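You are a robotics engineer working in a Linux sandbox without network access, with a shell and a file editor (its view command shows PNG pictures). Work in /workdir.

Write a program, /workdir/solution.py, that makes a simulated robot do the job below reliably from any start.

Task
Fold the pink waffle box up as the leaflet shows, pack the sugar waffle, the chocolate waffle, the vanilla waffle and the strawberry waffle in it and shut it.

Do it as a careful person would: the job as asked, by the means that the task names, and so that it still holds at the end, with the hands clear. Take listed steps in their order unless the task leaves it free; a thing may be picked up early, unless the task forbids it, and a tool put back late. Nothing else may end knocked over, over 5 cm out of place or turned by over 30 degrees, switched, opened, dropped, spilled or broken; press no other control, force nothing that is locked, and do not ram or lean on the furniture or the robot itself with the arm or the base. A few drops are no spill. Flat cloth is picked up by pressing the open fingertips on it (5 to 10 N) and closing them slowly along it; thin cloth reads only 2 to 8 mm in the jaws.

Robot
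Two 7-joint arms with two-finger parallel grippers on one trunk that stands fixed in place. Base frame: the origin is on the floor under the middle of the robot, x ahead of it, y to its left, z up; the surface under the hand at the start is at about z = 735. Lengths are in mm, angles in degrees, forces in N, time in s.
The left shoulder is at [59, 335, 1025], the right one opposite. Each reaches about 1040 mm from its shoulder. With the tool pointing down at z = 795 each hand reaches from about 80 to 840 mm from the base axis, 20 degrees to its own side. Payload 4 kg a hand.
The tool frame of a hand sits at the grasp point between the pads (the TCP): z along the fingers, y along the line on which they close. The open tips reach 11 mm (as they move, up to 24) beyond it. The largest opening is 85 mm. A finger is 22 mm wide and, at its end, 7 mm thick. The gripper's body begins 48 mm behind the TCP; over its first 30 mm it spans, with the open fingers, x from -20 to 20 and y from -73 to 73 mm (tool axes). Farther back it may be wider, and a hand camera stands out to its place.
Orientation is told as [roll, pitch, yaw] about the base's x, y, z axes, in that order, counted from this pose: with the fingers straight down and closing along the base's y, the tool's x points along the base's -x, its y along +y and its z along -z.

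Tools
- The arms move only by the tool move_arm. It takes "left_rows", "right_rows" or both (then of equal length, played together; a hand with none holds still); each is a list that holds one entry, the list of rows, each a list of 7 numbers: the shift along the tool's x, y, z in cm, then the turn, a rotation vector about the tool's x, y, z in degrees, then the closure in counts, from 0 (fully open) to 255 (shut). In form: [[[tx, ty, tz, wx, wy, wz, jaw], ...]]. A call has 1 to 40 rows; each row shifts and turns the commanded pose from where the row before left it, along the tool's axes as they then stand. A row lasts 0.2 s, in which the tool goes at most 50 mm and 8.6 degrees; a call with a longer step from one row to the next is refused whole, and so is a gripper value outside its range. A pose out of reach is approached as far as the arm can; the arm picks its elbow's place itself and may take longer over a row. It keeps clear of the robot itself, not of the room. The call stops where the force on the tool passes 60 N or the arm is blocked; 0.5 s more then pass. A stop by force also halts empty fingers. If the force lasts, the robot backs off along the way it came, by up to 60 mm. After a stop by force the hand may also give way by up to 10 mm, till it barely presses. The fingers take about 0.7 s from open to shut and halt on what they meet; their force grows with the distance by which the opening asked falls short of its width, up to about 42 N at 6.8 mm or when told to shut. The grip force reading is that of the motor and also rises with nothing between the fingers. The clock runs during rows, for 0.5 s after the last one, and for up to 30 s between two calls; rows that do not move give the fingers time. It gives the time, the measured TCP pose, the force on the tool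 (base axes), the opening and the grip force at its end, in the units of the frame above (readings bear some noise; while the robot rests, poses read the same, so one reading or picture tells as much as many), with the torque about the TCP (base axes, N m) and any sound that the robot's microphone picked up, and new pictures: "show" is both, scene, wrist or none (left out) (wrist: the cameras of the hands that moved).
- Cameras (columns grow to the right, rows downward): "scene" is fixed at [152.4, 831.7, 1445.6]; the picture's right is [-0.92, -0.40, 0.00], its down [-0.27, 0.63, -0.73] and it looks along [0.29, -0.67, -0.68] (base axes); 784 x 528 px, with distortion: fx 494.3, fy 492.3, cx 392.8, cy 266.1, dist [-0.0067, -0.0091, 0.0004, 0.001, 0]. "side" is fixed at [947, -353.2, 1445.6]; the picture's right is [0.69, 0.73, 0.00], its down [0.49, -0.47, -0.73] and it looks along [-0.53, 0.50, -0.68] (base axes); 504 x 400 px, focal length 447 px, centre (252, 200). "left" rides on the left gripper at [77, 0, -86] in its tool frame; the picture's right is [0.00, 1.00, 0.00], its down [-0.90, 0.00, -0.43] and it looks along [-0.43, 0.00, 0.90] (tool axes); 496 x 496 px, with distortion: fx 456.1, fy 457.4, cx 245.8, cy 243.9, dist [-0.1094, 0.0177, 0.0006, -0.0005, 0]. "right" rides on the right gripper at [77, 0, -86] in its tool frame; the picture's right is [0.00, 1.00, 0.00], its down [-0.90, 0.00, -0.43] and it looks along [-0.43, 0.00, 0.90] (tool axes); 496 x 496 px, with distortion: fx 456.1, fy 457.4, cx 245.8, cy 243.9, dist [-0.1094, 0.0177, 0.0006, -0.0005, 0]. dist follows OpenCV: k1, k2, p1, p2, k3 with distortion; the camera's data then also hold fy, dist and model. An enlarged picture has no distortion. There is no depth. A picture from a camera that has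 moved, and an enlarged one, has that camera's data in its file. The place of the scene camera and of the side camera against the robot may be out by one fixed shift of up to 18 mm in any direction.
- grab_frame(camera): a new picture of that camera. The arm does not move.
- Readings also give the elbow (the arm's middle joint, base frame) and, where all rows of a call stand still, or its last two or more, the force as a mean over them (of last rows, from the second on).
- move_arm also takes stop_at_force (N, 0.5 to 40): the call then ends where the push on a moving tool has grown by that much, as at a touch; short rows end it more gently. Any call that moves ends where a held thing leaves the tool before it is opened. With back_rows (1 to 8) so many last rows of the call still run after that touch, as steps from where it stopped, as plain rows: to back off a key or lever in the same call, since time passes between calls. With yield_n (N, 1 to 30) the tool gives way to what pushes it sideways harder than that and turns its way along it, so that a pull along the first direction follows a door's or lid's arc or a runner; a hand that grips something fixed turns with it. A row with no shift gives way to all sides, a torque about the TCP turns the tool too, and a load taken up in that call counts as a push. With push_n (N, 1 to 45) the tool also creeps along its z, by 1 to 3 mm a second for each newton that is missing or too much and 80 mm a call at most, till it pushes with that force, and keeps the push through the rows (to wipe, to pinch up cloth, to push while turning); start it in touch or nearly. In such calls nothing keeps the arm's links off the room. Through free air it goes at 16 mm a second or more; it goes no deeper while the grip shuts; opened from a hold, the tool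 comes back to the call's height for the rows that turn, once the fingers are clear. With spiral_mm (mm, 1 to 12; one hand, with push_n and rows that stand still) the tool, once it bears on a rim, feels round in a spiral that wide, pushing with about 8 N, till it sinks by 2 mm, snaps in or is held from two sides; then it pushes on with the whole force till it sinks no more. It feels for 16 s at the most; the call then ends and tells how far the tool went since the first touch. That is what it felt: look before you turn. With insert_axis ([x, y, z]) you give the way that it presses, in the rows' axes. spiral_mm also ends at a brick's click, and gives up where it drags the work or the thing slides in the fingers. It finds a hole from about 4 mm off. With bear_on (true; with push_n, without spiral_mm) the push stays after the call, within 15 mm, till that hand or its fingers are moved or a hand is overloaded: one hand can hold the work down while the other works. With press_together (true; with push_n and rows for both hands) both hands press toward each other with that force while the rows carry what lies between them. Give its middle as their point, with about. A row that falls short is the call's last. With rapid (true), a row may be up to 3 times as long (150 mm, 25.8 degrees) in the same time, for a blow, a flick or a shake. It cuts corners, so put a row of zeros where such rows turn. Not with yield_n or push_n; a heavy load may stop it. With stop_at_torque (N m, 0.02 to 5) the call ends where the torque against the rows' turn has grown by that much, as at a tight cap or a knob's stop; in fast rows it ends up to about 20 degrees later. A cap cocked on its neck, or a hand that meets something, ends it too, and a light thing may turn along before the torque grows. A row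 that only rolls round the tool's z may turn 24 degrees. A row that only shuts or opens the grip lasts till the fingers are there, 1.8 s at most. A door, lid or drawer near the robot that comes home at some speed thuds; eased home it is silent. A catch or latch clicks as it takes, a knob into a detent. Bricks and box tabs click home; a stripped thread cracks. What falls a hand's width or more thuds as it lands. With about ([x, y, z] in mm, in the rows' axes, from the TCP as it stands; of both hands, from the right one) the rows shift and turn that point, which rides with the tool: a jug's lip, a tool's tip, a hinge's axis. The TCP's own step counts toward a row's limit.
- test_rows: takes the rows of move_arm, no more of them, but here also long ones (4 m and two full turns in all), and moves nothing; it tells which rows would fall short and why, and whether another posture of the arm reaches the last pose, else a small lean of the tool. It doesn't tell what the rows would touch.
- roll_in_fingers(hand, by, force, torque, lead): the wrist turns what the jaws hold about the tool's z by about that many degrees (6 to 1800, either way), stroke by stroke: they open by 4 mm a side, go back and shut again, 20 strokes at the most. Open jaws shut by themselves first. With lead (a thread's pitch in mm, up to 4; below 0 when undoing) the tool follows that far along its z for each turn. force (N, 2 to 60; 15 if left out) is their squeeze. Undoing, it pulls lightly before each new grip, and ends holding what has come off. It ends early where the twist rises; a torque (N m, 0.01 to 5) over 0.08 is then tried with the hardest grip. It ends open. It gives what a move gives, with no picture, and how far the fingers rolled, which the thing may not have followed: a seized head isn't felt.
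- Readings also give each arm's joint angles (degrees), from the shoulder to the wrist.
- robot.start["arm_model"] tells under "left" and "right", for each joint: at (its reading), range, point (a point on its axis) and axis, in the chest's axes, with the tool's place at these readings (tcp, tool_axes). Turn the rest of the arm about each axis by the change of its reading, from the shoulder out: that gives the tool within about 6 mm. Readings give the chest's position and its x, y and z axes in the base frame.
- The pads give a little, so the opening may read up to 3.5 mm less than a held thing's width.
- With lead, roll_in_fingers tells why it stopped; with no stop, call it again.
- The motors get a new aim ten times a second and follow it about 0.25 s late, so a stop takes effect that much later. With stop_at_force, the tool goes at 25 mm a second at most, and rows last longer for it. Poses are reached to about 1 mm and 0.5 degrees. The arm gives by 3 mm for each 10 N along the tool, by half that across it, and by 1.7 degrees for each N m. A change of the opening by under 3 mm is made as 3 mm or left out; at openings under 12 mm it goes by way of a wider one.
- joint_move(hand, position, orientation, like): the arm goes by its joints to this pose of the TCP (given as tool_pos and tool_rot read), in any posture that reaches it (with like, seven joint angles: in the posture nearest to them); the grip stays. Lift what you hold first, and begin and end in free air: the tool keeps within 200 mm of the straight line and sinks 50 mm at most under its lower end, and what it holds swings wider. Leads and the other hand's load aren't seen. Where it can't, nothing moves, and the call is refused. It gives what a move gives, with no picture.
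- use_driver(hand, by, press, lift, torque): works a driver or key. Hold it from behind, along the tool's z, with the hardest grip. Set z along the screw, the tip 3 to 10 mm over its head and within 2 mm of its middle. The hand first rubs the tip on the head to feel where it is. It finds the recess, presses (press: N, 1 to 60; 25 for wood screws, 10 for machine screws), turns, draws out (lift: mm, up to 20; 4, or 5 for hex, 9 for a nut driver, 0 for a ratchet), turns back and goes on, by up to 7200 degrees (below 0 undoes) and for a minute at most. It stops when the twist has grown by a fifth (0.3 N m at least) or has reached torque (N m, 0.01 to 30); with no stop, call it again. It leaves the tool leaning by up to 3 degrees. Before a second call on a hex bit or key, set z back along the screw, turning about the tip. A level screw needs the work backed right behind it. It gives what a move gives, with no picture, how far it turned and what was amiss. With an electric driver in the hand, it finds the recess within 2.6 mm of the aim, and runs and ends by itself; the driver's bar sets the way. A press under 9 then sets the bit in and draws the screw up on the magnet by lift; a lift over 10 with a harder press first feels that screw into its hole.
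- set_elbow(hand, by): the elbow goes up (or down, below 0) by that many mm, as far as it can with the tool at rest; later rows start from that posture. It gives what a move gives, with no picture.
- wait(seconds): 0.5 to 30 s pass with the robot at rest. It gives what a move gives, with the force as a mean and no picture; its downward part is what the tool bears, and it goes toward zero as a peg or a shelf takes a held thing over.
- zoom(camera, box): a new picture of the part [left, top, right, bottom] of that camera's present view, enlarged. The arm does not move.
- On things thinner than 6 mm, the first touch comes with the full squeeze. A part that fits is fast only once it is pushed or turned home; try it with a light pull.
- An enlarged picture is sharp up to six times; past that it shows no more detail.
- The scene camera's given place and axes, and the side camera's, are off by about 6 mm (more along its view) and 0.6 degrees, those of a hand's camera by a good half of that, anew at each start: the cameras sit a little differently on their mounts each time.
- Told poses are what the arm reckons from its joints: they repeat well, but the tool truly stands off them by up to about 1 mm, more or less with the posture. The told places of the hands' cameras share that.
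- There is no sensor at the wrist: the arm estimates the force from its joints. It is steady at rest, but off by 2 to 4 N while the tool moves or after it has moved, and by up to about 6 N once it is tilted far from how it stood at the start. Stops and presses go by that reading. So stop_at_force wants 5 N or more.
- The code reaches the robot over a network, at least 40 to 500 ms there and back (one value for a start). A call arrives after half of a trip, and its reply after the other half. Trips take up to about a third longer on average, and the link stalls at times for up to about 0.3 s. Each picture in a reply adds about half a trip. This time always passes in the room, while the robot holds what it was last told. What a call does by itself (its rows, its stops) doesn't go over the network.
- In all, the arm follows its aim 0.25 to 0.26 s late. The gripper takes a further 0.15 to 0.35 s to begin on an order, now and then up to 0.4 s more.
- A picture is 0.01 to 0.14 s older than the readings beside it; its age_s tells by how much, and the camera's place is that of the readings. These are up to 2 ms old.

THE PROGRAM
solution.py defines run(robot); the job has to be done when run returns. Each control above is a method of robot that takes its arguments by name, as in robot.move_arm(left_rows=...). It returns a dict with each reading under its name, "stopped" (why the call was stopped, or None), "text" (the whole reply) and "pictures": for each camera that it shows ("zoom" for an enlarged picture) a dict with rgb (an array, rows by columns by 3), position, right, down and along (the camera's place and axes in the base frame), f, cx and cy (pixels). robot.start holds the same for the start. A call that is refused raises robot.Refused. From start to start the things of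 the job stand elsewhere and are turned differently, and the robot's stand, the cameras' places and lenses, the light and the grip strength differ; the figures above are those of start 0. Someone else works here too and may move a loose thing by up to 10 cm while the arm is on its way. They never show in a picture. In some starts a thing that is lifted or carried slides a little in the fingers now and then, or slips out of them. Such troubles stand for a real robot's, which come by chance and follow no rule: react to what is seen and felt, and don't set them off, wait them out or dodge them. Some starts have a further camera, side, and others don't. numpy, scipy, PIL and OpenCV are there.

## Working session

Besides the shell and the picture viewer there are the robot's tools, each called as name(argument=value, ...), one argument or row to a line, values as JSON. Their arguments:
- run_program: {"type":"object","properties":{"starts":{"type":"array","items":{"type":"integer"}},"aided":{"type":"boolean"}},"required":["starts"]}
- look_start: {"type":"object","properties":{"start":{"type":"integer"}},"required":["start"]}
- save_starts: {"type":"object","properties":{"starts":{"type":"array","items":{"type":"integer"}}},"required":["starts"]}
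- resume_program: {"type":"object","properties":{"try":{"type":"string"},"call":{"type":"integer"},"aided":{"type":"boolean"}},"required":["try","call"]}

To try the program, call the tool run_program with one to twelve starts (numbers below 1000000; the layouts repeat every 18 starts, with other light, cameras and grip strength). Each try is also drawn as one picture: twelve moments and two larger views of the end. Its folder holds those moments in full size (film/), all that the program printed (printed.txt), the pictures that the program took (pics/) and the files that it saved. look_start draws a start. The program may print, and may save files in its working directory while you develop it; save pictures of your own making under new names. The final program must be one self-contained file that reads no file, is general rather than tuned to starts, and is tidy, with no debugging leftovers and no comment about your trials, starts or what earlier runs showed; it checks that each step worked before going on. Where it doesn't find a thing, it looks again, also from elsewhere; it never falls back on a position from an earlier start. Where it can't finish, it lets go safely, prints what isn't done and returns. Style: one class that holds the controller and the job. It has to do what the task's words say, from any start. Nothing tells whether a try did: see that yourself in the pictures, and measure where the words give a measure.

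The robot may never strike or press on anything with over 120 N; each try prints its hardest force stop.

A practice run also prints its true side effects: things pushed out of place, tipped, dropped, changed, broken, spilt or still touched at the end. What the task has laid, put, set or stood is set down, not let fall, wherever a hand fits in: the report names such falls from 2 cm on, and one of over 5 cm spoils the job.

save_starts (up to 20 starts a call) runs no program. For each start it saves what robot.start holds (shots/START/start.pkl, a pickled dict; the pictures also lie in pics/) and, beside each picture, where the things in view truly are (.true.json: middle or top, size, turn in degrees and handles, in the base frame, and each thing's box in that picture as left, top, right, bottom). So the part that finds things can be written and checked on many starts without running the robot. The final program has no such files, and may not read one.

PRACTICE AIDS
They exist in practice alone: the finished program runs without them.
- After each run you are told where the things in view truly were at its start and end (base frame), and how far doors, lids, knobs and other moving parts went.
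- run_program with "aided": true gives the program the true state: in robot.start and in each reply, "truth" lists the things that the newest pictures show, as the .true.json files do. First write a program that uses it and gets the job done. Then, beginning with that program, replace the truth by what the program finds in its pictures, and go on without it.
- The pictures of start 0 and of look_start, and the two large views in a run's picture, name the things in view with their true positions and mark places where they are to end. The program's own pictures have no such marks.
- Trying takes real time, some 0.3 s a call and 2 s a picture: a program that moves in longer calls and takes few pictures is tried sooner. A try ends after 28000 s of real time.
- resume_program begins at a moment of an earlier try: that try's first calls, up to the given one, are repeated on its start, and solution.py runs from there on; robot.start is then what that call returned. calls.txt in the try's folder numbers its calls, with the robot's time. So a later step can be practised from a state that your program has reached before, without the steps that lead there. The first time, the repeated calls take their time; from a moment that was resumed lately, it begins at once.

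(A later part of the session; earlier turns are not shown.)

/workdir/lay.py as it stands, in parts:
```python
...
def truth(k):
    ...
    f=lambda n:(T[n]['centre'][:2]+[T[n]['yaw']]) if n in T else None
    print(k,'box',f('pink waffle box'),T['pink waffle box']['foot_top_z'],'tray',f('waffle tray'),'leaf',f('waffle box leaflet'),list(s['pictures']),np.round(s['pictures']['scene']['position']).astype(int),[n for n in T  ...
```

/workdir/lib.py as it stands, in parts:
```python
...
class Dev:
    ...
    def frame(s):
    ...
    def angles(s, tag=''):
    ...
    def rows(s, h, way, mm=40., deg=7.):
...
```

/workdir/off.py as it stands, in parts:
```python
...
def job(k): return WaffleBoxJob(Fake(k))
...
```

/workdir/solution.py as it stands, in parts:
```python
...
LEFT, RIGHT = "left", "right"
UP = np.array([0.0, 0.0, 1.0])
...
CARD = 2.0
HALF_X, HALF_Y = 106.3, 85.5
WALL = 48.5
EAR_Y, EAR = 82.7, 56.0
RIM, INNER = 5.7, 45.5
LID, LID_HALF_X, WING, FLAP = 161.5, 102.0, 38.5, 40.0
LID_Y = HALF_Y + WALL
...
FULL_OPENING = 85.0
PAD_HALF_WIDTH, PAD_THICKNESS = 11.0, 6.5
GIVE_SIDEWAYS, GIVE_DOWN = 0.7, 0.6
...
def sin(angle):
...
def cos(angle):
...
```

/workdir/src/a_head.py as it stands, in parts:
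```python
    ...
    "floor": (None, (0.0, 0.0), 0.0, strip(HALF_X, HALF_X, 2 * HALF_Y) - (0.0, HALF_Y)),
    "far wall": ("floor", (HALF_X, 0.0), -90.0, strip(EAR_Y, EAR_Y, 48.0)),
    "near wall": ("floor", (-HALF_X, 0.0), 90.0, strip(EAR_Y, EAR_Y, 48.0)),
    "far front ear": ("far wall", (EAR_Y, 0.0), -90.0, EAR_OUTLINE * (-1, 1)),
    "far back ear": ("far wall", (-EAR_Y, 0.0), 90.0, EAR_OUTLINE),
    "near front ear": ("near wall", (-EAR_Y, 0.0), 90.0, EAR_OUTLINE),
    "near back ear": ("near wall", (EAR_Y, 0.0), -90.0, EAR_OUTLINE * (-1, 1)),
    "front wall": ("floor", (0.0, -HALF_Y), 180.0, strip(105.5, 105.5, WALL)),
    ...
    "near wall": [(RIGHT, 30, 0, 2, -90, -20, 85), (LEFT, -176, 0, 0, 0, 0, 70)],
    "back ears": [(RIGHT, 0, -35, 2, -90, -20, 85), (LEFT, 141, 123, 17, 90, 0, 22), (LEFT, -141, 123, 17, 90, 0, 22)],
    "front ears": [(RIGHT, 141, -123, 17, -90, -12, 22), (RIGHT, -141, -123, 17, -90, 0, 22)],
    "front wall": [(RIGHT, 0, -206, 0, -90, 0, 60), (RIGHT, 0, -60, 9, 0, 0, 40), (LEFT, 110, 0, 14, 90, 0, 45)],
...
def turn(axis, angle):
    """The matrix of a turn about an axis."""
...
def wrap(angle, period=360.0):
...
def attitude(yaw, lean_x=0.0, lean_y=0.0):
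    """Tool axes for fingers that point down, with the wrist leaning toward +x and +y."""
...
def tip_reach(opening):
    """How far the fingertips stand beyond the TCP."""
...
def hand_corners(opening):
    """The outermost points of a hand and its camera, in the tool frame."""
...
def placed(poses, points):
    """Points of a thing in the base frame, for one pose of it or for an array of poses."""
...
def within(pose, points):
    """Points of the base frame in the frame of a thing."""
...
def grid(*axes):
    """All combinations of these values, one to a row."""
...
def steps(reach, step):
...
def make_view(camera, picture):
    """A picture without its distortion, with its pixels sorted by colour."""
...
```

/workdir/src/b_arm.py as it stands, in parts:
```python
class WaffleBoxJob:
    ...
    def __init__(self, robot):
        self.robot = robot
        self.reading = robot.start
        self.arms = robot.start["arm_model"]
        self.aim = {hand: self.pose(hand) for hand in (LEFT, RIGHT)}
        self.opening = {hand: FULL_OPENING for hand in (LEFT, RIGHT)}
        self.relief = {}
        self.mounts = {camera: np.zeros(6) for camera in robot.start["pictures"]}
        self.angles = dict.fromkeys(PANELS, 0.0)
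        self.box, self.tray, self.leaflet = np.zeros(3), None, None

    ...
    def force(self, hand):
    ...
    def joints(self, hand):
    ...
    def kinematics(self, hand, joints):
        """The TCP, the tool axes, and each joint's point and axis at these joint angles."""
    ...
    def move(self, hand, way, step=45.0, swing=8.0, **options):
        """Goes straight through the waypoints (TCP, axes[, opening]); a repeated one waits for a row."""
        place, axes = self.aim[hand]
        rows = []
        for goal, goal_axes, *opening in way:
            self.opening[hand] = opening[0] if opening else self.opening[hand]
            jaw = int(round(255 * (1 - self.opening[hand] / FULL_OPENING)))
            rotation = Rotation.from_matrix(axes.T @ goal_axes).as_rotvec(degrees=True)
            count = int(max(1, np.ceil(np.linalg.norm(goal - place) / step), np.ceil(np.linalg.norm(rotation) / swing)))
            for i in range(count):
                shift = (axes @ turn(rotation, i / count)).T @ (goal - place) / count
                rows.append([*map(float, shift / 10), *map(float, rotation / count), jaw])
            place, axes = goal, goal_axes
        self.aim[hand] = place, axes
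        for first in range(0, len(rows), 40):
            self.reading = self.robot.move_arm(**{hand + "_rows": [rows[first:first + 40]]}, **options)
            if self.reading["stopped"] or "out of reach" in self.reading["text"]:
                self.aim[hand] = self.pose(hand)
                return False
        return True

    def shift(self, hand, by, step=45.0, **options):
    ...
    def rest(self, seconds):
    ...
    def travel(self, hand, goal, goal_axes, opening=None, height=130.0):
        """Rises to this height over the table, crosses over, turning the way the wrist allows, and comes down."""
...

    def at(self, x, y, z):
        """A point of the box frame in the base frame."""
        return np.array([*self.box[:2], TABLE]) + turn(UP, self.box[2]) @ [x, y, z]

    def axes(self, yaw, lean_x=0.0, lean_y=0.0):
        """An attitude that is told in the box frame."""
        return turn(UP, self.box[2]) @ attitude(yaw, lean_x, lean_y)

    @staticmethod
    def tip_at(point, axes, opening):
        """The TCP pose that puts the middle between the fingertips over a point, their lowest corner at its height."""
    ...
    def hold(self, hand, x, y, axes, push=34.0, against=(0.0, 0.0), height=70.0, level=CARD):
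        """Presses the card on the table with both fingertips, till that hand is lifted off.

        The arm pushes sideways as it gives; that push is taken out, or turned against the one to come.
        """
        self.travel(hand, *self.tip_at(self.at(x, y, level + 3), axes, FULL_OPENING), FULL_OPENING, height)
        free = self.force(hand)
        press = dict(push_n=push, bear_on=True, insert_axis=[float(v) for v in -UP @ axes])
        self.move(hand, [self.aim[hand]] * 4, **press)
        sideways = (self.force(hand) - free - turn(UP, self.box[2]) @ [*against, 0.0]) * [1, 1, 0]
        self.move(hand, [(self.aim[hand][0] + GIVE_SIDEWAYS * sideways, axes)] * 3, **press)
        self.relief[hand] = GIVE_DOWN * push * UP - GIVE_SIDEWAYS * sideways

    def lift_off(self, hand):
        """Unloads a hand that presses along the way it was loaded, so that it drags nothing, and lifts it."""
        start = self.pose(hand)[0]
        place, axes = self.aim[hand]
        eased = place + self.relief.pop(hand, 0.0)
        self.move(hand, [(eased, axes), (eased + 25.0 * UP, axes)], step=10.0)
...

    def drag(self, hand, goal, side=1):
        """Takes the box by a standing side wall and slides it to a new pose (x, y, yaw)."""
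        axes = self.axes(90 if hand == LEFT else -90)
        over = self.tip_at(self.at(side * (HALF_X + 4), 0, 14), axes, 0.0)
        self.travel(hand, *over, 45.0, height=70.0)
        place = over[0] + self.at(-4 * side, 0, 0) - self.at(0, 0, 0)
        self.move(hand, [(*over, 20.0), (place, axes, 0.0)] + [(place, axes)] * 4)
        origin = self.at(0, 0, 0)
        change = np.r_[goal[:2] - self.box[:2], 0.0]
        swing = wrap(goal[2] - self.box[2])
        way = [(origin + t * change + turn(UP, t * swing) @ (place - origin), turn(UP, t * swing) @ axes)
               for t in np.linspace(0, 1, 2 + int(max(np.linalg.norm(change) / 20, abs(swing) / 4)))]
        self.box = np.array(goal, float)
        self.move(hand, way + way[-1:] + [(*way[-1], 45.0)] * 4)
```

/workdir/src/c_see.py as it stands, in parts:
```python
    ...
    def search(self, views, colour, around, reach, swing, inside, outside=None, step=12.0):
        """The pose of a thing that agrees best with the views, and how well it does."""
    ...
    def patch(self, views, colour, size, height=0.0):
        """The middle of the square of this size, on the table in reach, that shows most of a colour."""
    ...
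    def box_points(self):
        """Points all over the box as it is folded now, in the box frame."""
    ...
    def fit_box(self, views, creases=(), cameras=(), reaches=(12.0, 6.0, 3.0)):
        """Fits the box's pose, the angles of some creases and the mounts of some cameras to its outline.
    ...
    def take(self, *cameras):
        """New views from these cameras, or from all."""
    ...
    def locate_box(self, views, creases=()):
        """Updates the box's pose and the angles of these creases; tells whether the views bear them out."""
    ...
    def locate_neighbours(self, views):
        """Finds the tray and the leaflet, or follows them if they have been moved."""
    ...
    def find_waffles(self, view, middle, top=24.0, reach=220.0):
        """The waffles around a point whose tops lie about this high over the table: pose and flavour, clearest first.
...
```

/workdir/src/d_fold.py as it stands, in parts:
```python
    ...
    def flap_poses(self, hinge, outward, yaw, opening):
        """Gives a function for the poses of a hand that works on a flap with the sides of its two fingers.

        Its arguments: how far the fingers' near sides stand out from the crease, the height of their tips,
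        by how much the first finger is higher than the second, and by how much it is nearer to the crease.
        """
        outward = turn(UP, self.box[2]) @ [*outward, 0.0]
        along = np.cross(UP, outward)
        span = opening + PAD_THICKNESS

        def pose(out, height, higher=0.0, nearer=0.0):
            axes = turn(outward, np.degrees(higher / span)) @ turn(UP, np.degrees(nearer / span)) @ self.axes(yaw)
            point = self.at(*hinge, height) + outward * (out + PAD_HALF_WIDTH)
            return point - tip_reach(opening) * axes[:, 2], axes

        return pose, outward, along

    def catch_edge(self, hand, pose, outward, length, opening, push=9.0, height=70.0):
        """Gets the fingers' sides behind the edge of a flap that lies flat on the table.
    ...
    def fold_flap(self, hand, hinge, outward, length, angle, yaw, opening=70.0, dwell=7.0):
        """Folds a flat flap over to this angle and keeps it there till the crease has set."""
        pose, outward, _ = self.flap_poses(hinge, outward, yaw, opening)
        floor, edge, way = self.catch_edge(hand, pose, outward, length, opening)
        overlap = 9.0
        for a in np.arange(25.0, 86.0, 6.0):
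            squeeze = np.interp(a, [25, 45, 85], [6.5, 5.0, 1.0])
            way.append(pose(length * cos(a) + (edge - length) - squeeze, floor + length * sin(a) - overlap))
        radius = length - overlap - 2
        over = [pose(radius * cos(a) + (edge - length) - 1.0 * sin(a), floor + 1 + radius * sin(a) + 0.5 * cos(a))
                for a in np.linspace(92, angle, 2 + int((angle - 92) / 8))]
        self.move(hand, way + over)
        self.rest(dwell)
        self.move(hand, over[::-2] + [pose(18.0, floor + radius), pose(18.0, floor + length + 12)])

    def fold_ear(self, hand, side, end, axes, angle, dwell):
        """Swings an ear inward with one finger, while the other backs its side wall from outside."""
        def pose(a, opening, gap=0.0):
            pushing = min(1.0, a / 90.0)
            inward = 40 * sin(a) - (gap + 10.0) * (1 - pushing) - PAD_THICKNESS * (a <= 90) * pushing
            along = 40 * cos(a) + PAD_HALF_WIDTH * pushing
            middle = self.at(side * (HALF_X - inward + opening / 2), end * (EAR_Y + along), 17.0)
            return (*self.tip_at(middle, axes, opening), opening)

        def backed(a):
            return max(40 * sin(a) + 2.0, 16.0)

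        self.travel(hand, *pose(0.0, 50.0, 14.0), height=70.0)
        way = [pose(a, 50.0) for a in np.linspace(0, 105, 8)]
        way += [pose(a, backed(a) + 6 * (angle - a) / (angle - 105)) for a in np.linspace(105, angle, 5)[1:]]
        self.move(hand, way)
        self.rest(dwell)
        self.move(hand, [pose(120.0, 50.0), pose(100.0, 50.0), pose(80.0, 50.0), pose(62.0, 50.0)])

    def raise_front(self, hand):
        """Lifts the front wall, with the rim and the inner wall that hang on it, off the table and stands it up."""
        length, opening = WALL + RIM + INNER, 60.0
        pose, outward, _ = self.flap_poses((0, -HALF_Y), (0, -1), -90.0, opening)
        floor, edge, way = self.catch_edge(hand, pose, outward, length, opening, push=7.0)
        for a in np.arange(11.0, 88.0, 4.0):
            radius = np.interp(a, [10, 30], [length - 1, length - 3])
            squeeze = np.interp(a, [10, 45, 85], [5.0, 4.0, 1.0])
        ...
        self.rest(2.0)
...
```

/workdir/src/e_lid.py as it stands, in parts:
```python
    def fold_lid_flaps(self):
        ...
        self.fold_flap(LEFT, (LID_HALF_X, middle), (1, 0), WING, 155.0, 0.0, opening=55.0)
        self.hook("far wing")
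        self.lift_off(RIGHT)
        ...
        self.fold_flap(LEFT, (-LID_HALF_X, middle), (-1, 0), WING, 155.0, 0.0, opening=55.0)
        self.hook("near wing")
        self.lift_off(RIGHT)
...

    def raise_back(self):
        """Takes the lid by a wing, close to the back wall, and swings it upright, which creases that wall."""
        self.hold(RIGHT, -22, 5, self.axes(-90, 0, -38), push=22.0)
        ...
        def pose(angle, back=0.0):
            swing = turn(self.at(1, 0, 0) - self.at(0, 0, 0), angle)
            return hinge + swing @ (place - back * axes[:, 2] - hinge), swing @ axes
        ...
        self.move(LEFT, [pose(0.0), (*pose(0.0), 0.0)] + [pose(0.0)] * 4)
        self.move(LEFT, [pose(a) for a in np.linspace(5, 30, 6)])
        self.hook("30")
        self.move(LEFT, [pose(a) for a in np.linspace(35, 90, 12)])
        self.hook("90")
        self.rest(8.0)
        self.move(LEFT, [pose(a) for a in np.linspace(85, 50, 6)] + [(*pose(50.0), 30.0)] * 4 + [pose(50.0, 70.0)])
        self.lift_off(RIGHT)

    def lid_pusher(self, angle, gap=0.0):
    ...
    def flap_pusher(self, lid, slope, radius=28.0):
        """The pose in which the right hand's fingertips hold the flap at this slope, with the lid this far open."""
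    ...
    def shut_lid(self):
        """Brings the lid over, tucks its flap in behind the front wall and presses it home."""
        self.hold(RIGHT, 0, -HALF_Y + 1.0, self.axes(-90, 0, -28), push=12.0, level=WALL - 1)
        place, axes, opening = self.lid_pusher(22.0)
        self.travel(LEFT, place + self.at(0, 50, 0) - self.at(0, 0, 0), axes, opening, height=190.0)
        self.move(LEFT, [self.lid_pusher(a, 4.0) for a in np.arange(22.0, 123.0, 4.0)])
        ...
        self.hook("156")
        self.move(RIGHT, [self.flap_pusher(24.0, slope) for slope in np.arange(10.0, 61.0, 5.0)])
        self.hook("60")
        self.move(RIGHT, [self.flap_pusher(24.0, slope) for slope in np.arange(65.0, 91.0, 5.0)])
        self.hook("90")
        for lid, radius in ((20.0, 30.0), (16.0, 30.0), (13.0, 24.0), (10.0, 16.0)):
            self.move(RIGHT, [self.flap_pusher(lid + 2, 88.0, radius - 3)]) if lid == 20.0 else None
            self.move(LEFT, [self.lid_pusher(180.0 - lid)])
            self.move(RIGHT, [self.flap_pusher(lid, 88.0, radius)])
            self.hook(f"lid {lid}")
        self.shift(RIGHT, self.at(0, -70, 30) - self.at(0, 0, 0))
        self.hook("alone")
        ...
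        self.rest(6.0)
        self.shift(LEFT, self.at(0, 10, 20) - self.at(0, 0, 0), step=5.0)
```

```bash
cd /workdir; python3 - <<'E'
import re
s=open('src/d_fold.py').read()
s=s[:s.index('    def fold_ear')]+'''    def fold_ear(self, hand, side, end, axes):
        """Swings an ear inward with one finger, while the other backs its side wall from outside."""
        angle = 146.0

        def pose(a, opening, gap=0.0):
            pushing = min(1.0, a / 90.0)
            inward = 40 * sin(a) - (gap + 10.0) * (1 - pushing) - PAD_THICKNESS * (a <= 90) * pushing
            along = 40 * cos(a) + PAD_HALF_WIDTH * pushing
            middle = self.at(side * (HALF_X - inward + opening / 2), end * (EAR_Y + along), 17.0)
            return (*self.tip_at(middle, axes, opening), opening)

        def backed(a):
            return max(40 * sin(a) + 2.0, 16.0)

        self.travel(hand, *pose(0.0, 22.0, 14.0), height=70.0)
        way = [pose(a, 22.0) for a in (0.0, 15.0, 30.0)] + [pose(30.0, opening) for opening in (29.0, 36.0, 43.0, 50.0, 50.0)]
        way += [pose(a, 50.0) for a in np.linspace(45, 105, 5)]
        way += [pose(a, backed(a) + 6 * (angle - a) / (angle - 105)) for a in np.linspace(105, angle, 5)[1:]]
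        self.move(hand, way)
        self.rest(4.5)
        self.move(hand, [pose(120.0, 50.0), pose(100.0, 50.0), pose(80.0, 50.0), pose(62.0, 50.0)])

    def raise_front(self, hand):
        """Lifts the front wall, with the rim and the inner wall that hang on it, off the table and stands it up."""
        length, opening = WALL + RIM + INNER, 60.0
        pose, outward = self.flap_poses((0, -HALF_Y), (0, -1), -90.0, opening)
        floor, edge, way = self.catch_edge(hand, pose, outward, length, opening, push=7.0)
        for a in np.arange(11.0, 88.0, 4.0):
            radius = np.interp(a, [10, 30], [length - 1, length - 3])
            squeeze = np.interp(a, [10, 45, 85], [5.0, 4.0, 1.0])
            overlap = np.interp(a, [10, 50, 85], [9.0, 11.0, 18.0])
            way.append(pose(radius * cos(a) + (edge - length) - squeeze, floor + radius * sin(a) - overlap))
        self.move(hand, way)
        self.rest(2.0)
        self.move(hand, [pose(40.0, 70.0), pose(100.0, 55.0), pose(115.0, 55.0)], step=20.0)

    def roll_front(self, hand):
        """Rolls the inner wall over the ears with one finger, while the other backs the front wall, and pinches it home."""
        axes = self.axes(0, -8)

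        def pose(inner, height, opening):
            return (*self.tip_at(self.at(0, inner - opening / 2, height), axes, opening), opening)

        self.move(hand, [pose(-190.0, 55.0, 40.0)])
        way = [pose(-150.0, 62.0, 40.0), pose(-118.0, 74.0, 40.0)]
        way += [pose(-83 + 38 * cos(a) - PAD_THICKNESS, 51 + 33 * sin(a), 40.0) for a in np.linspace(95, 0, 9)]
        self.move(hand, way, step=12.0)
        self.move(hand, [pose(-49.0, 42.0, 38.0), pose(-49.0, 9.0, 38.0)], step=5.0)
        pinch = [pose(-HALF_Y - CARD / 2 + opening, 9.0, opening) for opening in np.linspace(34, 4, 7)]
        self.move(hand, pinch + [pose(-80.5, 9.0, 4.0)] * 4)
        self.move(hand, [pose(-68.0, 10.0, 30.0)] * 3 + [pose(-68.0, 80.0, 30.0)])

    def lock_front(self, hand):
        """Presses the rim down, so that the inner wall's tabs click into their slots."""
        over = self.tip_at(self.at(0, -HALF_Y + RIM / 2, WALL + 13), self.axes(0), 0.0)
        self.travel(hand, *over, 0.0, height=70.0)
        self.move(hand, [over] * 3)
        self.shift(hand, -16.0 * UP, step=3.0, stop_at_force=12.0)
        self.shift(hand, 25.0 * UP)

    def make_wall(self, side):
        self.hold(RIGHT, -70 if side > 0 else 30, 0, self.axes(-90, 0, -20), against=(0 if side > 0 else 3, 0))
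        self.fold_flap(LEFT, (side * HALF_X, 0), (side, 0), WALL, 140.0, 0.0)

    def make_ears(self, end):
        """Swings in those of the two ears at this end of the box that are not yet in."""
        if end > 0:
            self.hold(RIGHT, 0, -35, self.axes(-90, 0, -20), push=20.0)
        else:
            self.hold(LEFT, 0, 88, self.axes(0, 10), push=20.0)
        for side, name in ((1, "far"), (-1, "near")):
            if end > 0 and self.angles[name + " back ear"] < 60.0:
                self.fold_ear(LEFT, side, end, self.axes(90))
            if end < 0 and self.angles[name + " front ear"] < 60.0:
                self.fold_ear(RIGHT, side, end, self.axes(-90, 0, -12 if side > 0 else 0))

    def make_front(self):
        self.hold(LEFT, 0, 88, self.axes(0, 10))
        self.raise_front(RIGHT)
        self.roll_front(RIGHT)
        self.lock_front(RIGHT)

'''
s=s.replace("return pose, outward, along","return pose, outward").replace("pose, outward, _ = self.flap_poses","pose, outward = self.flap_poses")
open('src/d_fold.py','w').write(s)

s=open('src/e_lid.py').read()
s='''    def make_wing(self, side):
        middle = LID_Y + 95.0
        self.hold(RIGHT, -62 if side > 0 else 25, middle - 10, self.axes(-90, 0, -25), against=(0 if side > 0 else 3, 0))
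        self.fold_flap(LEFT, (side * LID_HALF_X, middle), (side, 0), WING, 155.0, 0.0, opening=55.0)

    def make_flap(self):
        """Creases the lid's flap only so far that it still springs against the front wall, which keeps the lid shut."""
        self.hold(RIGHT, 0, 195, self.axes(-90, 0, -28), against=(0, 3))
        self.fold_flap(LEFT, (0, LID_Y + LID), (0, 1), FLAP, 103.0, 270.0)

'''+s[s.index('    def raise_back'):]
s=re.sub(r'\n *self\.hook\(.*\)','',s)
s=s.replace('''        self.move(LEFT, [pose(a) for a in np.linspace(5, 30, 6)])
        self.move(LEFT, [pose(a) for a in np.linspace(35, 90, 12)])
''','''        self.move(LEFT, [pose(a) for a in np.linspace(5, 90, 18)])
''').replace('''[pose(50.0, 70.0)])
        self.lift_off(RIGHT)
''','''[pose(50.0, 70.0)])
''').replace('''        self.move(RIGHT, [self.flap_pusher(24.0, slope) for slope in np.arange(10.0, 61.0, 5.0)])
        self.move(RIGHT, [self.flap_pusher(24.0, slope) for slope in np.arange(65.0, 91.0, 5.0)])
''','''        self.move(RIGHT, [self.flap_pusher(24.0, slope) for slope in np.arange(10.0, 91.0, 5.0)] + [self.flap_pusher(22.0, 88.0, 27.0)])
''').replace('''            self.move(RIGHT, [self.flap_pusher(lid + 2, 88.0, radius - 3)]) if lid == 20.0 else None
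''','').replace("self.at(0, 50, 0) - self.at(0, 0, 0)","self.along(0, 50, 0)").replace("self.at(0, -70, 30) - self.at(0, 0, 0)","self.along(0, -70, 30)").replace("self.at(0, 10, 20) - self.at(0, 0, 0)","self.along(0, 10, 20)").replace("self.at(1, 0, 0) - self.at(0, 0, 0)","self.along(1, 0, 0)")
s=s.replace("push=12.0, level=WALL - 1)","push=12.0, level=WALL - 1, height=90.0)")
open('src/e_lid.py','w').write(s)

s=open('src/b_arm.py').read()
s=s.replace('''    def at(self, x, y, z):
        """A point of the box frame in the base frame."""
        return np.array([*self.box[:2], TABLE]) + turn(UP, self.box[2]) @ [x, y, z]
''','''    def at(self, x, y, z):
        """A point of the box frame in the base frame."""
        return np.array([*self.box[:2], TABLE]) + self.along(x, y, z)

    def along(self, x, y, z):
        """A vector of the box frame in the base frame."""
        return turn(UP, self.box[2]) @ [x, y, z]
''').replace("turn(UP, self.box[2]) @ [*against, 0.0]","self.along(*against, 0.0)").replace("self.at(-4 * side, 0, 0) - self.at(0, 0, 0)","self.along(-4 * side, 0, 0)")
s=s.replace('''        self.relief[hand] = GIVE_DOWN * push * UP - GIVE_SIDEWAYS * sideways
''','''        self.relief[hand] = GIVE_DOWN * push * UP - GIVE_SIDEWAYS * sideways
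        before = self.box
        if not self.locate_box(self.take()) or np.linalg.norm(self.box - before) > 12.0:
            raise RuntimeError("the box is not where it was")
        if (self.force(hand) - free)[2] < 0.4 * push:
            raise RuntimeError(f"the {hand} hand does not hold the box down")
''')
s=s.replace('''            self.reading = self.robot.move_arm(**{hand + "_rows": [rows[first:first + 40]]}, **options)
''','''            self.reading = self.robot.move_arm(**{hand + "_rows": [rows[first:first + 40]]}, **options)
            self.clicks += str(self.reading.get("heard")).count("click")
''').replace('''        self.relief = {}
''','''        self.relief = {}
        self.clicks = 0
''')
s=s.replace('''    def drag(self, hand, goal, side=1):''','''    def drag(self, hand, goal, side):''')
open('src/b_arm.py','w').write(s)
E
cat > src/f_pack.py <<'E'

    # ---------------------------------------------------------------- packing

    def look_down(self, point, height=190.0):
        """A view from the right hand's camera, straight down on a point."""
        self.travel(RIGHT, np.array([point[0], point[1] - 30.0, TABLE + height]), attitude(-90, 0, -25), FULL_OPENING)
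        return self.take(RIGHT)[0]

    def seek_waffle(self, flavour, places):
        """Looks at these places, then all round the tray, till it finds a waffle; gives its pose and its top's height."""
        around = [self.tray[:2] + offset for offset in ((0, 0), (0, 180), (0, -150), (120, 0), (-80, 0))]
        for place in list(places) + around + [self.box[:2]]:
            view = self.look_down(place, 230.0)
            for pose, kind in self.find_waffles(view, place):
                if kind == flavour:
                    self.locate_neighbours([view])
                    on_tray = np.all(np.abs(within(self.tray, placed(pose, [[0, 0, 0]])[0])[:2]) < TRAY[:2])
                    return pose, WAFFLE[2] + (4.0 if on_tray else CARD if self.in_box(pose, 0.0) else 0.0)
        raise RuntimeError(f"the {flavour} waffle is not to be found")

    def in_box(self, pose, size=1.0):
        """Whether a waffle's corners, or with size 0 its middle, lie within the walls."""
        corners = within(self.box, placed(pose, grid([-1, 1], [-1, 1], [0]) * WAFFLE * size))
        return bool(np.all(np.abs(corners[:, :2]) < (HALF_X, HALF_Y)))

    def waffle_near(self, flavour, pose, top):
        """The pose of that waffle as the right hand's camera shows it now, or None."""
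        found = self.find_waffles(self.take(RIGHT)[0], pose, top, reach=90.0)
        return next((pose for pose, kind in found if kind == flavour), None)

    def pick(self, flavour, pose, top):
        """Takes a waffle by its long sides, with a light grip, and lifts it."""
        def grasp(tips):
            return self.tip_at(np.array([*pose[:2], TABLE + tips]), attitude(-45 + wrap(pose[2] + 45, 180)), 50.0)

        self.travel(RIGHT, *grasp(top + 45.0), 68.0, height=70.0)
        pose = self.waffle_near(flavour, pose, top)
        if pose is None:
            raise RuntimeError(f"the {flavour} waffle is not where it was")
        depth = top - (5.5 if self.in_box(pose, 0.0) else 10.0)
        self.move(RIGHT, [grasp(top + 20.0), grasp(top + 8.0)])
        if not self.move(RIGHT, [grasp(depth)], step=4.0, stop_at_force=8.0):
            raise RuntimeError(f"the fingers met something at the {flavour} waffle")
        self.move(RIGHT, [(*grasp(depth), 47.5)])
        self.rest(0.5)
        self.carrying = True
        self.shift(RIGHT, (70.0 - depth) * UP, step=20.0)
        return top - depth

    def lay(self, flavour, bite):
        """Carries the waffle over its bed, sees how it sits in the fingers by now, and sets it down."""
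        x, y, tips = BEDS[flavour]
        self.travel(RIGHT, *self.tip_at(self.at(x, y, 70.0), self.axes(0), 50.0), height=70.0)
        pose = self.waffle_near(flavour, self.at(x, y, 0), 70.0 + bite)
        if pose is None:
            raise RuntimeError(f"the {flavour} waffle is not in the fingers")
        swing = wrap(self.box[2] - pose[2], 180.0)
        place, axes = self.aim[RIGHT]
        place = self.at(x, y, 0) + turn(UP, swing) @ (place - [*pose[:2], TABLE])
        axes = turn(UP, swing) @ axes
        lowest = max(tips, CARD + WAFFLE[2] - bite)
        self.move(RIGHT, [(place, axes), (place + (lowest + 25.0 - 70.0) * UP, axes)], step=20.0)
        self.move(RIGHT, [(place + (lowest - 70.0) * UP, axes)], step=4.0, stop_at_force=8.0)
        self.move(RIGHT, [(*self.aim[RIGHT], 58.0)])
        self.carrying = False
        self.shift(RIGHT, 70.0 * UP)

    def packed(self):
        """The flavours of the waffles that lie in their beds."""
        view = self.look_down(self.at(0, 0, 0))
        return {flavour for pose, flavour in self.find_waffles(view, self.box, CARD + WAFFLE[2], reach=130.0)
                if self.in_box(pose) and np.linalg.norm(pose[:2] - self.at(*BEDS[flavour])[:2]) < 15.0}

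    def pack(self, flavour):
        """Puts one waffle in the box; if it slips or is moved, finds it again."""
        places = []
        for _ in range(5):
            try:
                self.lay(flavour, self.pick(flavour, *self.seek_waffle(flavour, places)))
                if flavour in self.packed():
                    return
            except RuntimeError as trouble:
                print(f"Trying again: {trouble}.")
                self.let_go()
            places = [self.aim[RIGHT][0][:2]]
            self.check()
        raise RuntimeError(f"the {flavour} waffle did not get into the box")
E
cat > src/g_job.py <<'E'

    # ---------------------------------------------------------------- room

    def clearance(self, points):
        """For each set of points: the least distance to the leaflet's face and to the tray with its waffles."""
        leaflet, tray = within(self.leaflet, points), np.abs(within(self.tray, points))
        gaps = np.maximum(LEAFLET_SLOPE * leaflet[..., 2] - leaflet[..., 0], np.abs(leaflet[..., 1]) - LEAFLET_HALF_WIDTH - 25.0)
        return np.minimum(gaps, np.max(tray - TRAY - (6.0, 6.0, 18.0), -1)).min(-1)

    def margin(self, step, poses):
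        """For each pose of the box: the room that the box and the hands have to spare in this step."""
        margin = self.clearance(placed(poses, self.box_points()))
        for hand, x, y, z, yaw, lean, opening in STATIONS[step]:
            axes = attitude(yaw, 0.0, lean)
            tcp = np.array([x, y, z]) - tip_reach(opening) * axes[:, 2]
            shoulder = self.kinematics(hand, self.joints(hand))[2][1]
            reach = np.linalg.norm(placed(poses, [tcp - WRIST_TO_TCP * axes[:, 2]])[:, 0] - shoulder, axis=1)
            room = self.clearance(placed(poses, tcp + hand_corners(opening) @ axes.T))
            margin = np.min([margin, room, reach - SHORTEST_REACH, LONGEST_REACH - reach], 0)
        return margin

    def best_place(self, step):
        """A pose for the box that suits this step and as many of the next ones as may be, and has a free way to it."""
        stage, ideal = next(stage for stage in STAGES if step in stage[0])
        poses = np.add(ideal, grid(steps(60.0, 4.0), steps(160.0, 8.0), steps(12.0, 3.0)))
        margins = np.minimum.accumulate([self.margin(name, poses) for name in stage[stage.index(step):]])
        served = np.sum(margins > 3.0, 0)
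        worth = 100.0 * served + np.minimum(margins[np.maximum(served - 1, 0), np.arange(len(poses))], 20.0)
        worth -= np.abs(poses - ideal) @ (0.1, 0.05, 0.7)
        points = self.box_points()
        least = min(self.clearance(placed(self.box, points)), 5.0) - 2.0
        for pose in poses[np.argsort(-worth)[:500]]:
            if self.clearance(placed(np.linspace(self.box, pose, 8), points)).min() > least:
                return pose
        raise RuntimeError(f"there is no room for the {step}")

    def make_room(self, step):
        """Slides the box to a better place if this step can't be done well where it lies."""
        walls = [side for side, name in ((1, "far wall"), (-1, "near wall")) if self.angles[name] > 60.0]
        ideal = next(ideal for stage, ideal in STAGES if step in stage)
        for _ in range(2):
            suits = self.margin(step, self.box[None])[0] > 0.0 and abs(self.box[2]) < 15.0 and self.box[0] > ideal[0] - 40.0
            if suits or not walls:
                return
            goal = self.best_place(step)
            if np.linalg.norm(goal - self.box) < 6.0:
                return
            self.travel(RIGHT, np.array([goal[0] - 20.0, min(goal[1], self.box[1]) - 160.0, TABLE + 190.0]), attitude(-90, 0, -25))
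            self.drag(LEFT, goal, walls[0])
            self.check()

    # ---------------------------------------------------------------- the job

    def let_go(self):
        """Frees both hands from whatever they do; a waffle that is still held is set down first."""
        if self.carrying and self.reading["right_width"] > 48.2:
            self.shift(RIGHT, (TABLE + 10.0 + tip_reach(50.0) - self.aim[RIGHT][0][2]) * UP, step=5.0, stop_at_force=8.0)
        self.carrying = False
        for hand in (LEFT, RIGHT):
            if hand in self.relief:
                self.lift_off(hand)
            self.aim[hand] = self.pose(hand)
            self.move(hand, [(*self.aim[hand], min(FULL_OPENING, self.reading[hand + "_width"] + 12.0))])
            self.shift(hand, max(0.0, TABLE + 110.0 - self.aim[hand][0][2]) * UP)

    def stand_back(self):
        """Takes the hands off the box, to where their cameras look down on its body and on its lid."""
        for hand in list(self.relief):
            self.lift_off(hand)
        ways = [(RIGHT, self.at(0, -40, 200), self.axes(-90, 0, -25)), (LEFT, self.at(20, 230, 250), self.axes(0, -25))]
        for hand, *pose in ways:
            self.travel(hand, *pose, FULL_OPENING)

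    def check(self, expected=()):
        """Looks at the box; tells whether these creases stand within their ranges (least, usual, most)."""
        expected = dict(expected)
        self.angles.update({crease: usual for crease, (_, usual, _) in expected.items()})
        for _ in range(3):
            before = self.box
            self.stand_back()
            views = self.take()
            if self.locate_box(views, list(expected)) and np.linalg.norm(self.box - before) < 60.0:
                self.locate_neighbours(views)
                return all(least <= self.angles[crease] <= most for crease, (least, _, most) in expected.items())
        raise RuntimeError("the box is not to be made out")

    def survey(self):
        """Finds the blank, the tray and the leaflet, and trues the cameras on the blank's outline."""
        views = [make_view(*item) for item in self.robot.start["pictures"].items()]
        for attempt in range(3):
            self.box, _ = self.search(views, "pink", self.patch(views, "pink", 300.0), 130.0, 180.0, self.box_points(), step=18.0)
            self.fit_box(views, reaches=(25.0, 12.0))
            spots = [(RIGHT, np.array([380.0, -200.0 - 60.0 * attempt, TABLE + 360.0]), 0.0)]
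            spots += [(LEFT, self.at(x, y, 320), yaw) for x, y, yaw in ((0, 90, 0), (0, 160, 90), (40, 200, 180), (0, 70, 270))]
            for hand, place, yaw in spots:
                self.travel(hand, place, attitude(yaw), height=300.0)
                views += self.take(hand)
            self.travel(LEFT, self.at(20, 230, 250), self.axes(0, -25), height=250.0)
            self.travel(RIGHT, self.at(-20, -170, 250), attitude(45.0), height=250.0)
            views += self.take(RIGHT)
            self.stand_back()
            views += self.take()
            self.fit_box(views, cameras=list(self.mounts), reaches=(25.0, 12.0, 6.0, 3.0))
            self.locate_neighbours(views)
            if max(map(self.on_table_colour, views)) < 0.08 and self.tray is not None and self.leaflet is not None:
                return
            self.mounts = {camera: np.zeros(6) for camera in self.mounts}
            self.tray = self.leaflet = None
            views = self.take()
        raise RuntimeError("the blank, the tray and the leaflet were not all found")

    def fold(self, step, action, expected):
        """Does a step till the box shows its result."""
        for _ in range(3):
            self.make_room(step)
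            try:
                action()
            except RuntimeError as trouble:
                print(f"Trying again: {trouble}.")
                self.let_go()
            if self.check(expected):
                return
        raise RuntimeError(f"the {step} would not fold")

    def plan(self):
        """The steps of the job: their names, what does them, and the angles at which they leave their creases."""
        square, ear = (78.0, 88.0, 110.0), (55.0, 88.0, 130.0)
        walls = [("far wall", lambda: self.make_wall(1), {"far wall": square}),
                 ("near wall", lambda: self.make_wall(-1), {"near wall": square})]
        if self.margin("far wall", self.box[None]) < min(0.0, self.margin("near wall", self.box[None])):
            walls.reverse()
        return walls + [
            ("back ears", lambda: self.make_ears(1), {"far back ear": ear, "near back ear": ear}),
            ("front ears", lambda: self.make_ears(-1), {"far front ear": ear, "near front ear": ear}),
            ("front wall", self.make_front, {"front wall": (82.0, 90.0, 98.0), "rim": (60.0, 90.0, 120.0), "inner wall": (60.0, 90.0, 120.0)}),
            ("far wing", lambda: self.make_wing(1), {"far wing": (80.0, 90.0, 110.0)}),
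            ("near wing", lambda: self.make_wing(-1), {"near wing": (80.0, 90.0, 110.0)}),
            ("flap", self.make_flap, {"flap": (45.0, 60.0, 100.0)}),
            ("back wall", self.raise_back, {"back wall": (25.0, 38.0, 70.0)}),
        ]
E
python3 - <<'E'
s=open('/workdir/src/b_arm.py').read()
s=s.replace("        self.clicks = 0\n","        self.clicks = 0\n        self.carrying = False\n")
open('/workdir/src/b_arm.py','w').write(s)
E
cat > t4.py <<'E'
from off import *
from lay import truth
import time,sys
for k in range(18):
    j=job(k); T=truth(k); t0=time.time()
    V=[make_view(n,p) for n,p in j.robot.start['pictures'].items()]
    j.box,sc=j.search(V,'pink',j.patch(V,'pink',300.),130.,180.,j.box_points(),step=18.)
    j.fit_box(V,cameras=list(j.mounts),reaches=(25,12,6,3)); j.locate_neighbours(V)
    if j.tray is None: t=T['waffle tray']; j.tray=np.array(t['centre'][:2]+[t['yaw']])
    out=f'{k} {np.round(j.box).astype(int)}'
    for step,_,exp in j.plan()+[('packing',0,{}),('lid',0,{})]:
        ideal = next(ideal for stage, ideal in STAGES if step in stage)
        m=j.margin(step,j.box[None])[0]
        if not(m>0 and abs(j.box[2])<15 and j.box[0]>ideal[0]-40) and max(j.angles['far wall'],j.angles['near wall'])>60:
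            j.box=j.best_place(step); out+=f' ->{np.round(j.box).astype(int)}'; m=j.margin(step,j.box[None])[0]
        out+=f' {"".join(w[0] for w in step.split())}:{m:.0f}'
        j.angles.update({c:u for c,(_,u,_) in exp.items()})
    print(out,f'{time.time()-t0:.0f}s')
E
python3 t4.py
```

```text
0 [413 249 -14] fw:44 ->[492 236  -3] nw:23 be:21 fe:38 fw:20 ->[488 106   0] fw:18 nw:18 f:18 bw:18 p:18 l:18 9s
1 [384 150  -6] fw:21 ->[464 196   0] nw:17 be:18 fe:17 fw:31 fw:11 ->[488  58   0] nw:21 f:23 bw:23 p:23 l:23 8s
2 [402 245   9] fw:74 ->[480 220   0] nw:21 be:35 fe:44 fw:37 ->[488  74   0] fw:23 nw:20 f:23 bw:23 p:23 l:23 8s
3 [450 349   9] fw:55 ->[496 276  -3] nw:12 be:34 fe:14 fw:14 ->[460 138  -6] fw:16 nw:13 f:16 bw:16 p:16 l:16 7s
4 [418  66  -7] fw:27 ->[456 148  -3] nw:32 be:20 fe:21 fw:41 fw:8 nw:0 f:53 bw:58 p:29 l:77 5s
5 [348 254  -8] fw:61 ->[460 204   0] nw:12 be:11 fe:20 fw:11 fw:6 ->[488  90   0] nw:20 f:27 bw:21 p:27 l:27 7s
6 [448 192 -23] fw:15 ->[496 260  -3] nw:19 be:52 fe:20 fw:21 ->[472 122  -3] fw:15 nw:14 f:15 bw:15 p:15 l:15 8s
7 [418 226   9] fw:74 ->[476 212   0] nw:20 be:23 fe:29 fw:29 ->[480  34   0] fw:16 nw:16 f:16 bw:16 p:16 l:16 8s
8 [412 232 -18] fw:32 ->[496 244  -3] nw:23 be:42 fe:29 fw:20 ->[480 114  -3] fw:19 nw:18 f:19 bw:19 p:19 l:19 8s
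9 [387 274  -5] fw:59 ->[452 196   0] nw:9 be:8 fe:8 fw:6 fw:16 ->[492  98   0] nw:19 f:19 bw:19 p:19 l:19 7s
10 [437 231  28] fw:19 ->[488 260   0] nw:14 be:42 fe:15 fw:15 ->[468 130  -3] fw:13 nw:12 f:13 bw:13 p:13 l:13 7s
11 [405 109  18] fw:45 ->[460 172  -3] nw:19 be:19 fe:20 fw:43 fw:30 ->[488  50   0] nw:20 f:39 bw:36 p:39 l:39 7s
12 [396 214 -14] fw:34 ->[484 228   0] nw:21 be:37 fe:36 fw:21 ->[488  90   0] fw:17 nw:17 f:17 bw:17 p:17 l:17 8s
13 [426 210  12] fw:6 ->[488 252   0] nw:17 be:17 fe:19 fw:17 ->[472 130  -3] fw:12 nw:11 f:13 bw:13 p:13 l:13 8s
14 [423 200 -26] fw:-2 ->[476 220   6] nw:27 be:19 fe:22 fw:19 ->[476 106   0] fw:4 nw:6 f:26 bw:26 p:26 l:26 8s
15 [424  66  -7] fw:17 ->[484 220   0] nw:20 be:34 fe:41 fw:61 ->[488  42   0] fw:65 nw:21 f:81 bw:32 p:76 l:81 8s
16 [451 181 -34] fw:32 ->[480 220   0] nw:20 be:33 fe:44 fw:49 ->[488  58   0] fw:20 nw:20 f:20 bw:20 p:20 l:20 8s
17 [366 152 -17] fw:19 ->[460 132   9] nw:33 be:16 fe:20 fw:17 fw:1 ->[484  26   3] nw:17 f:22 bw:18 p:22 l:22 7s
```

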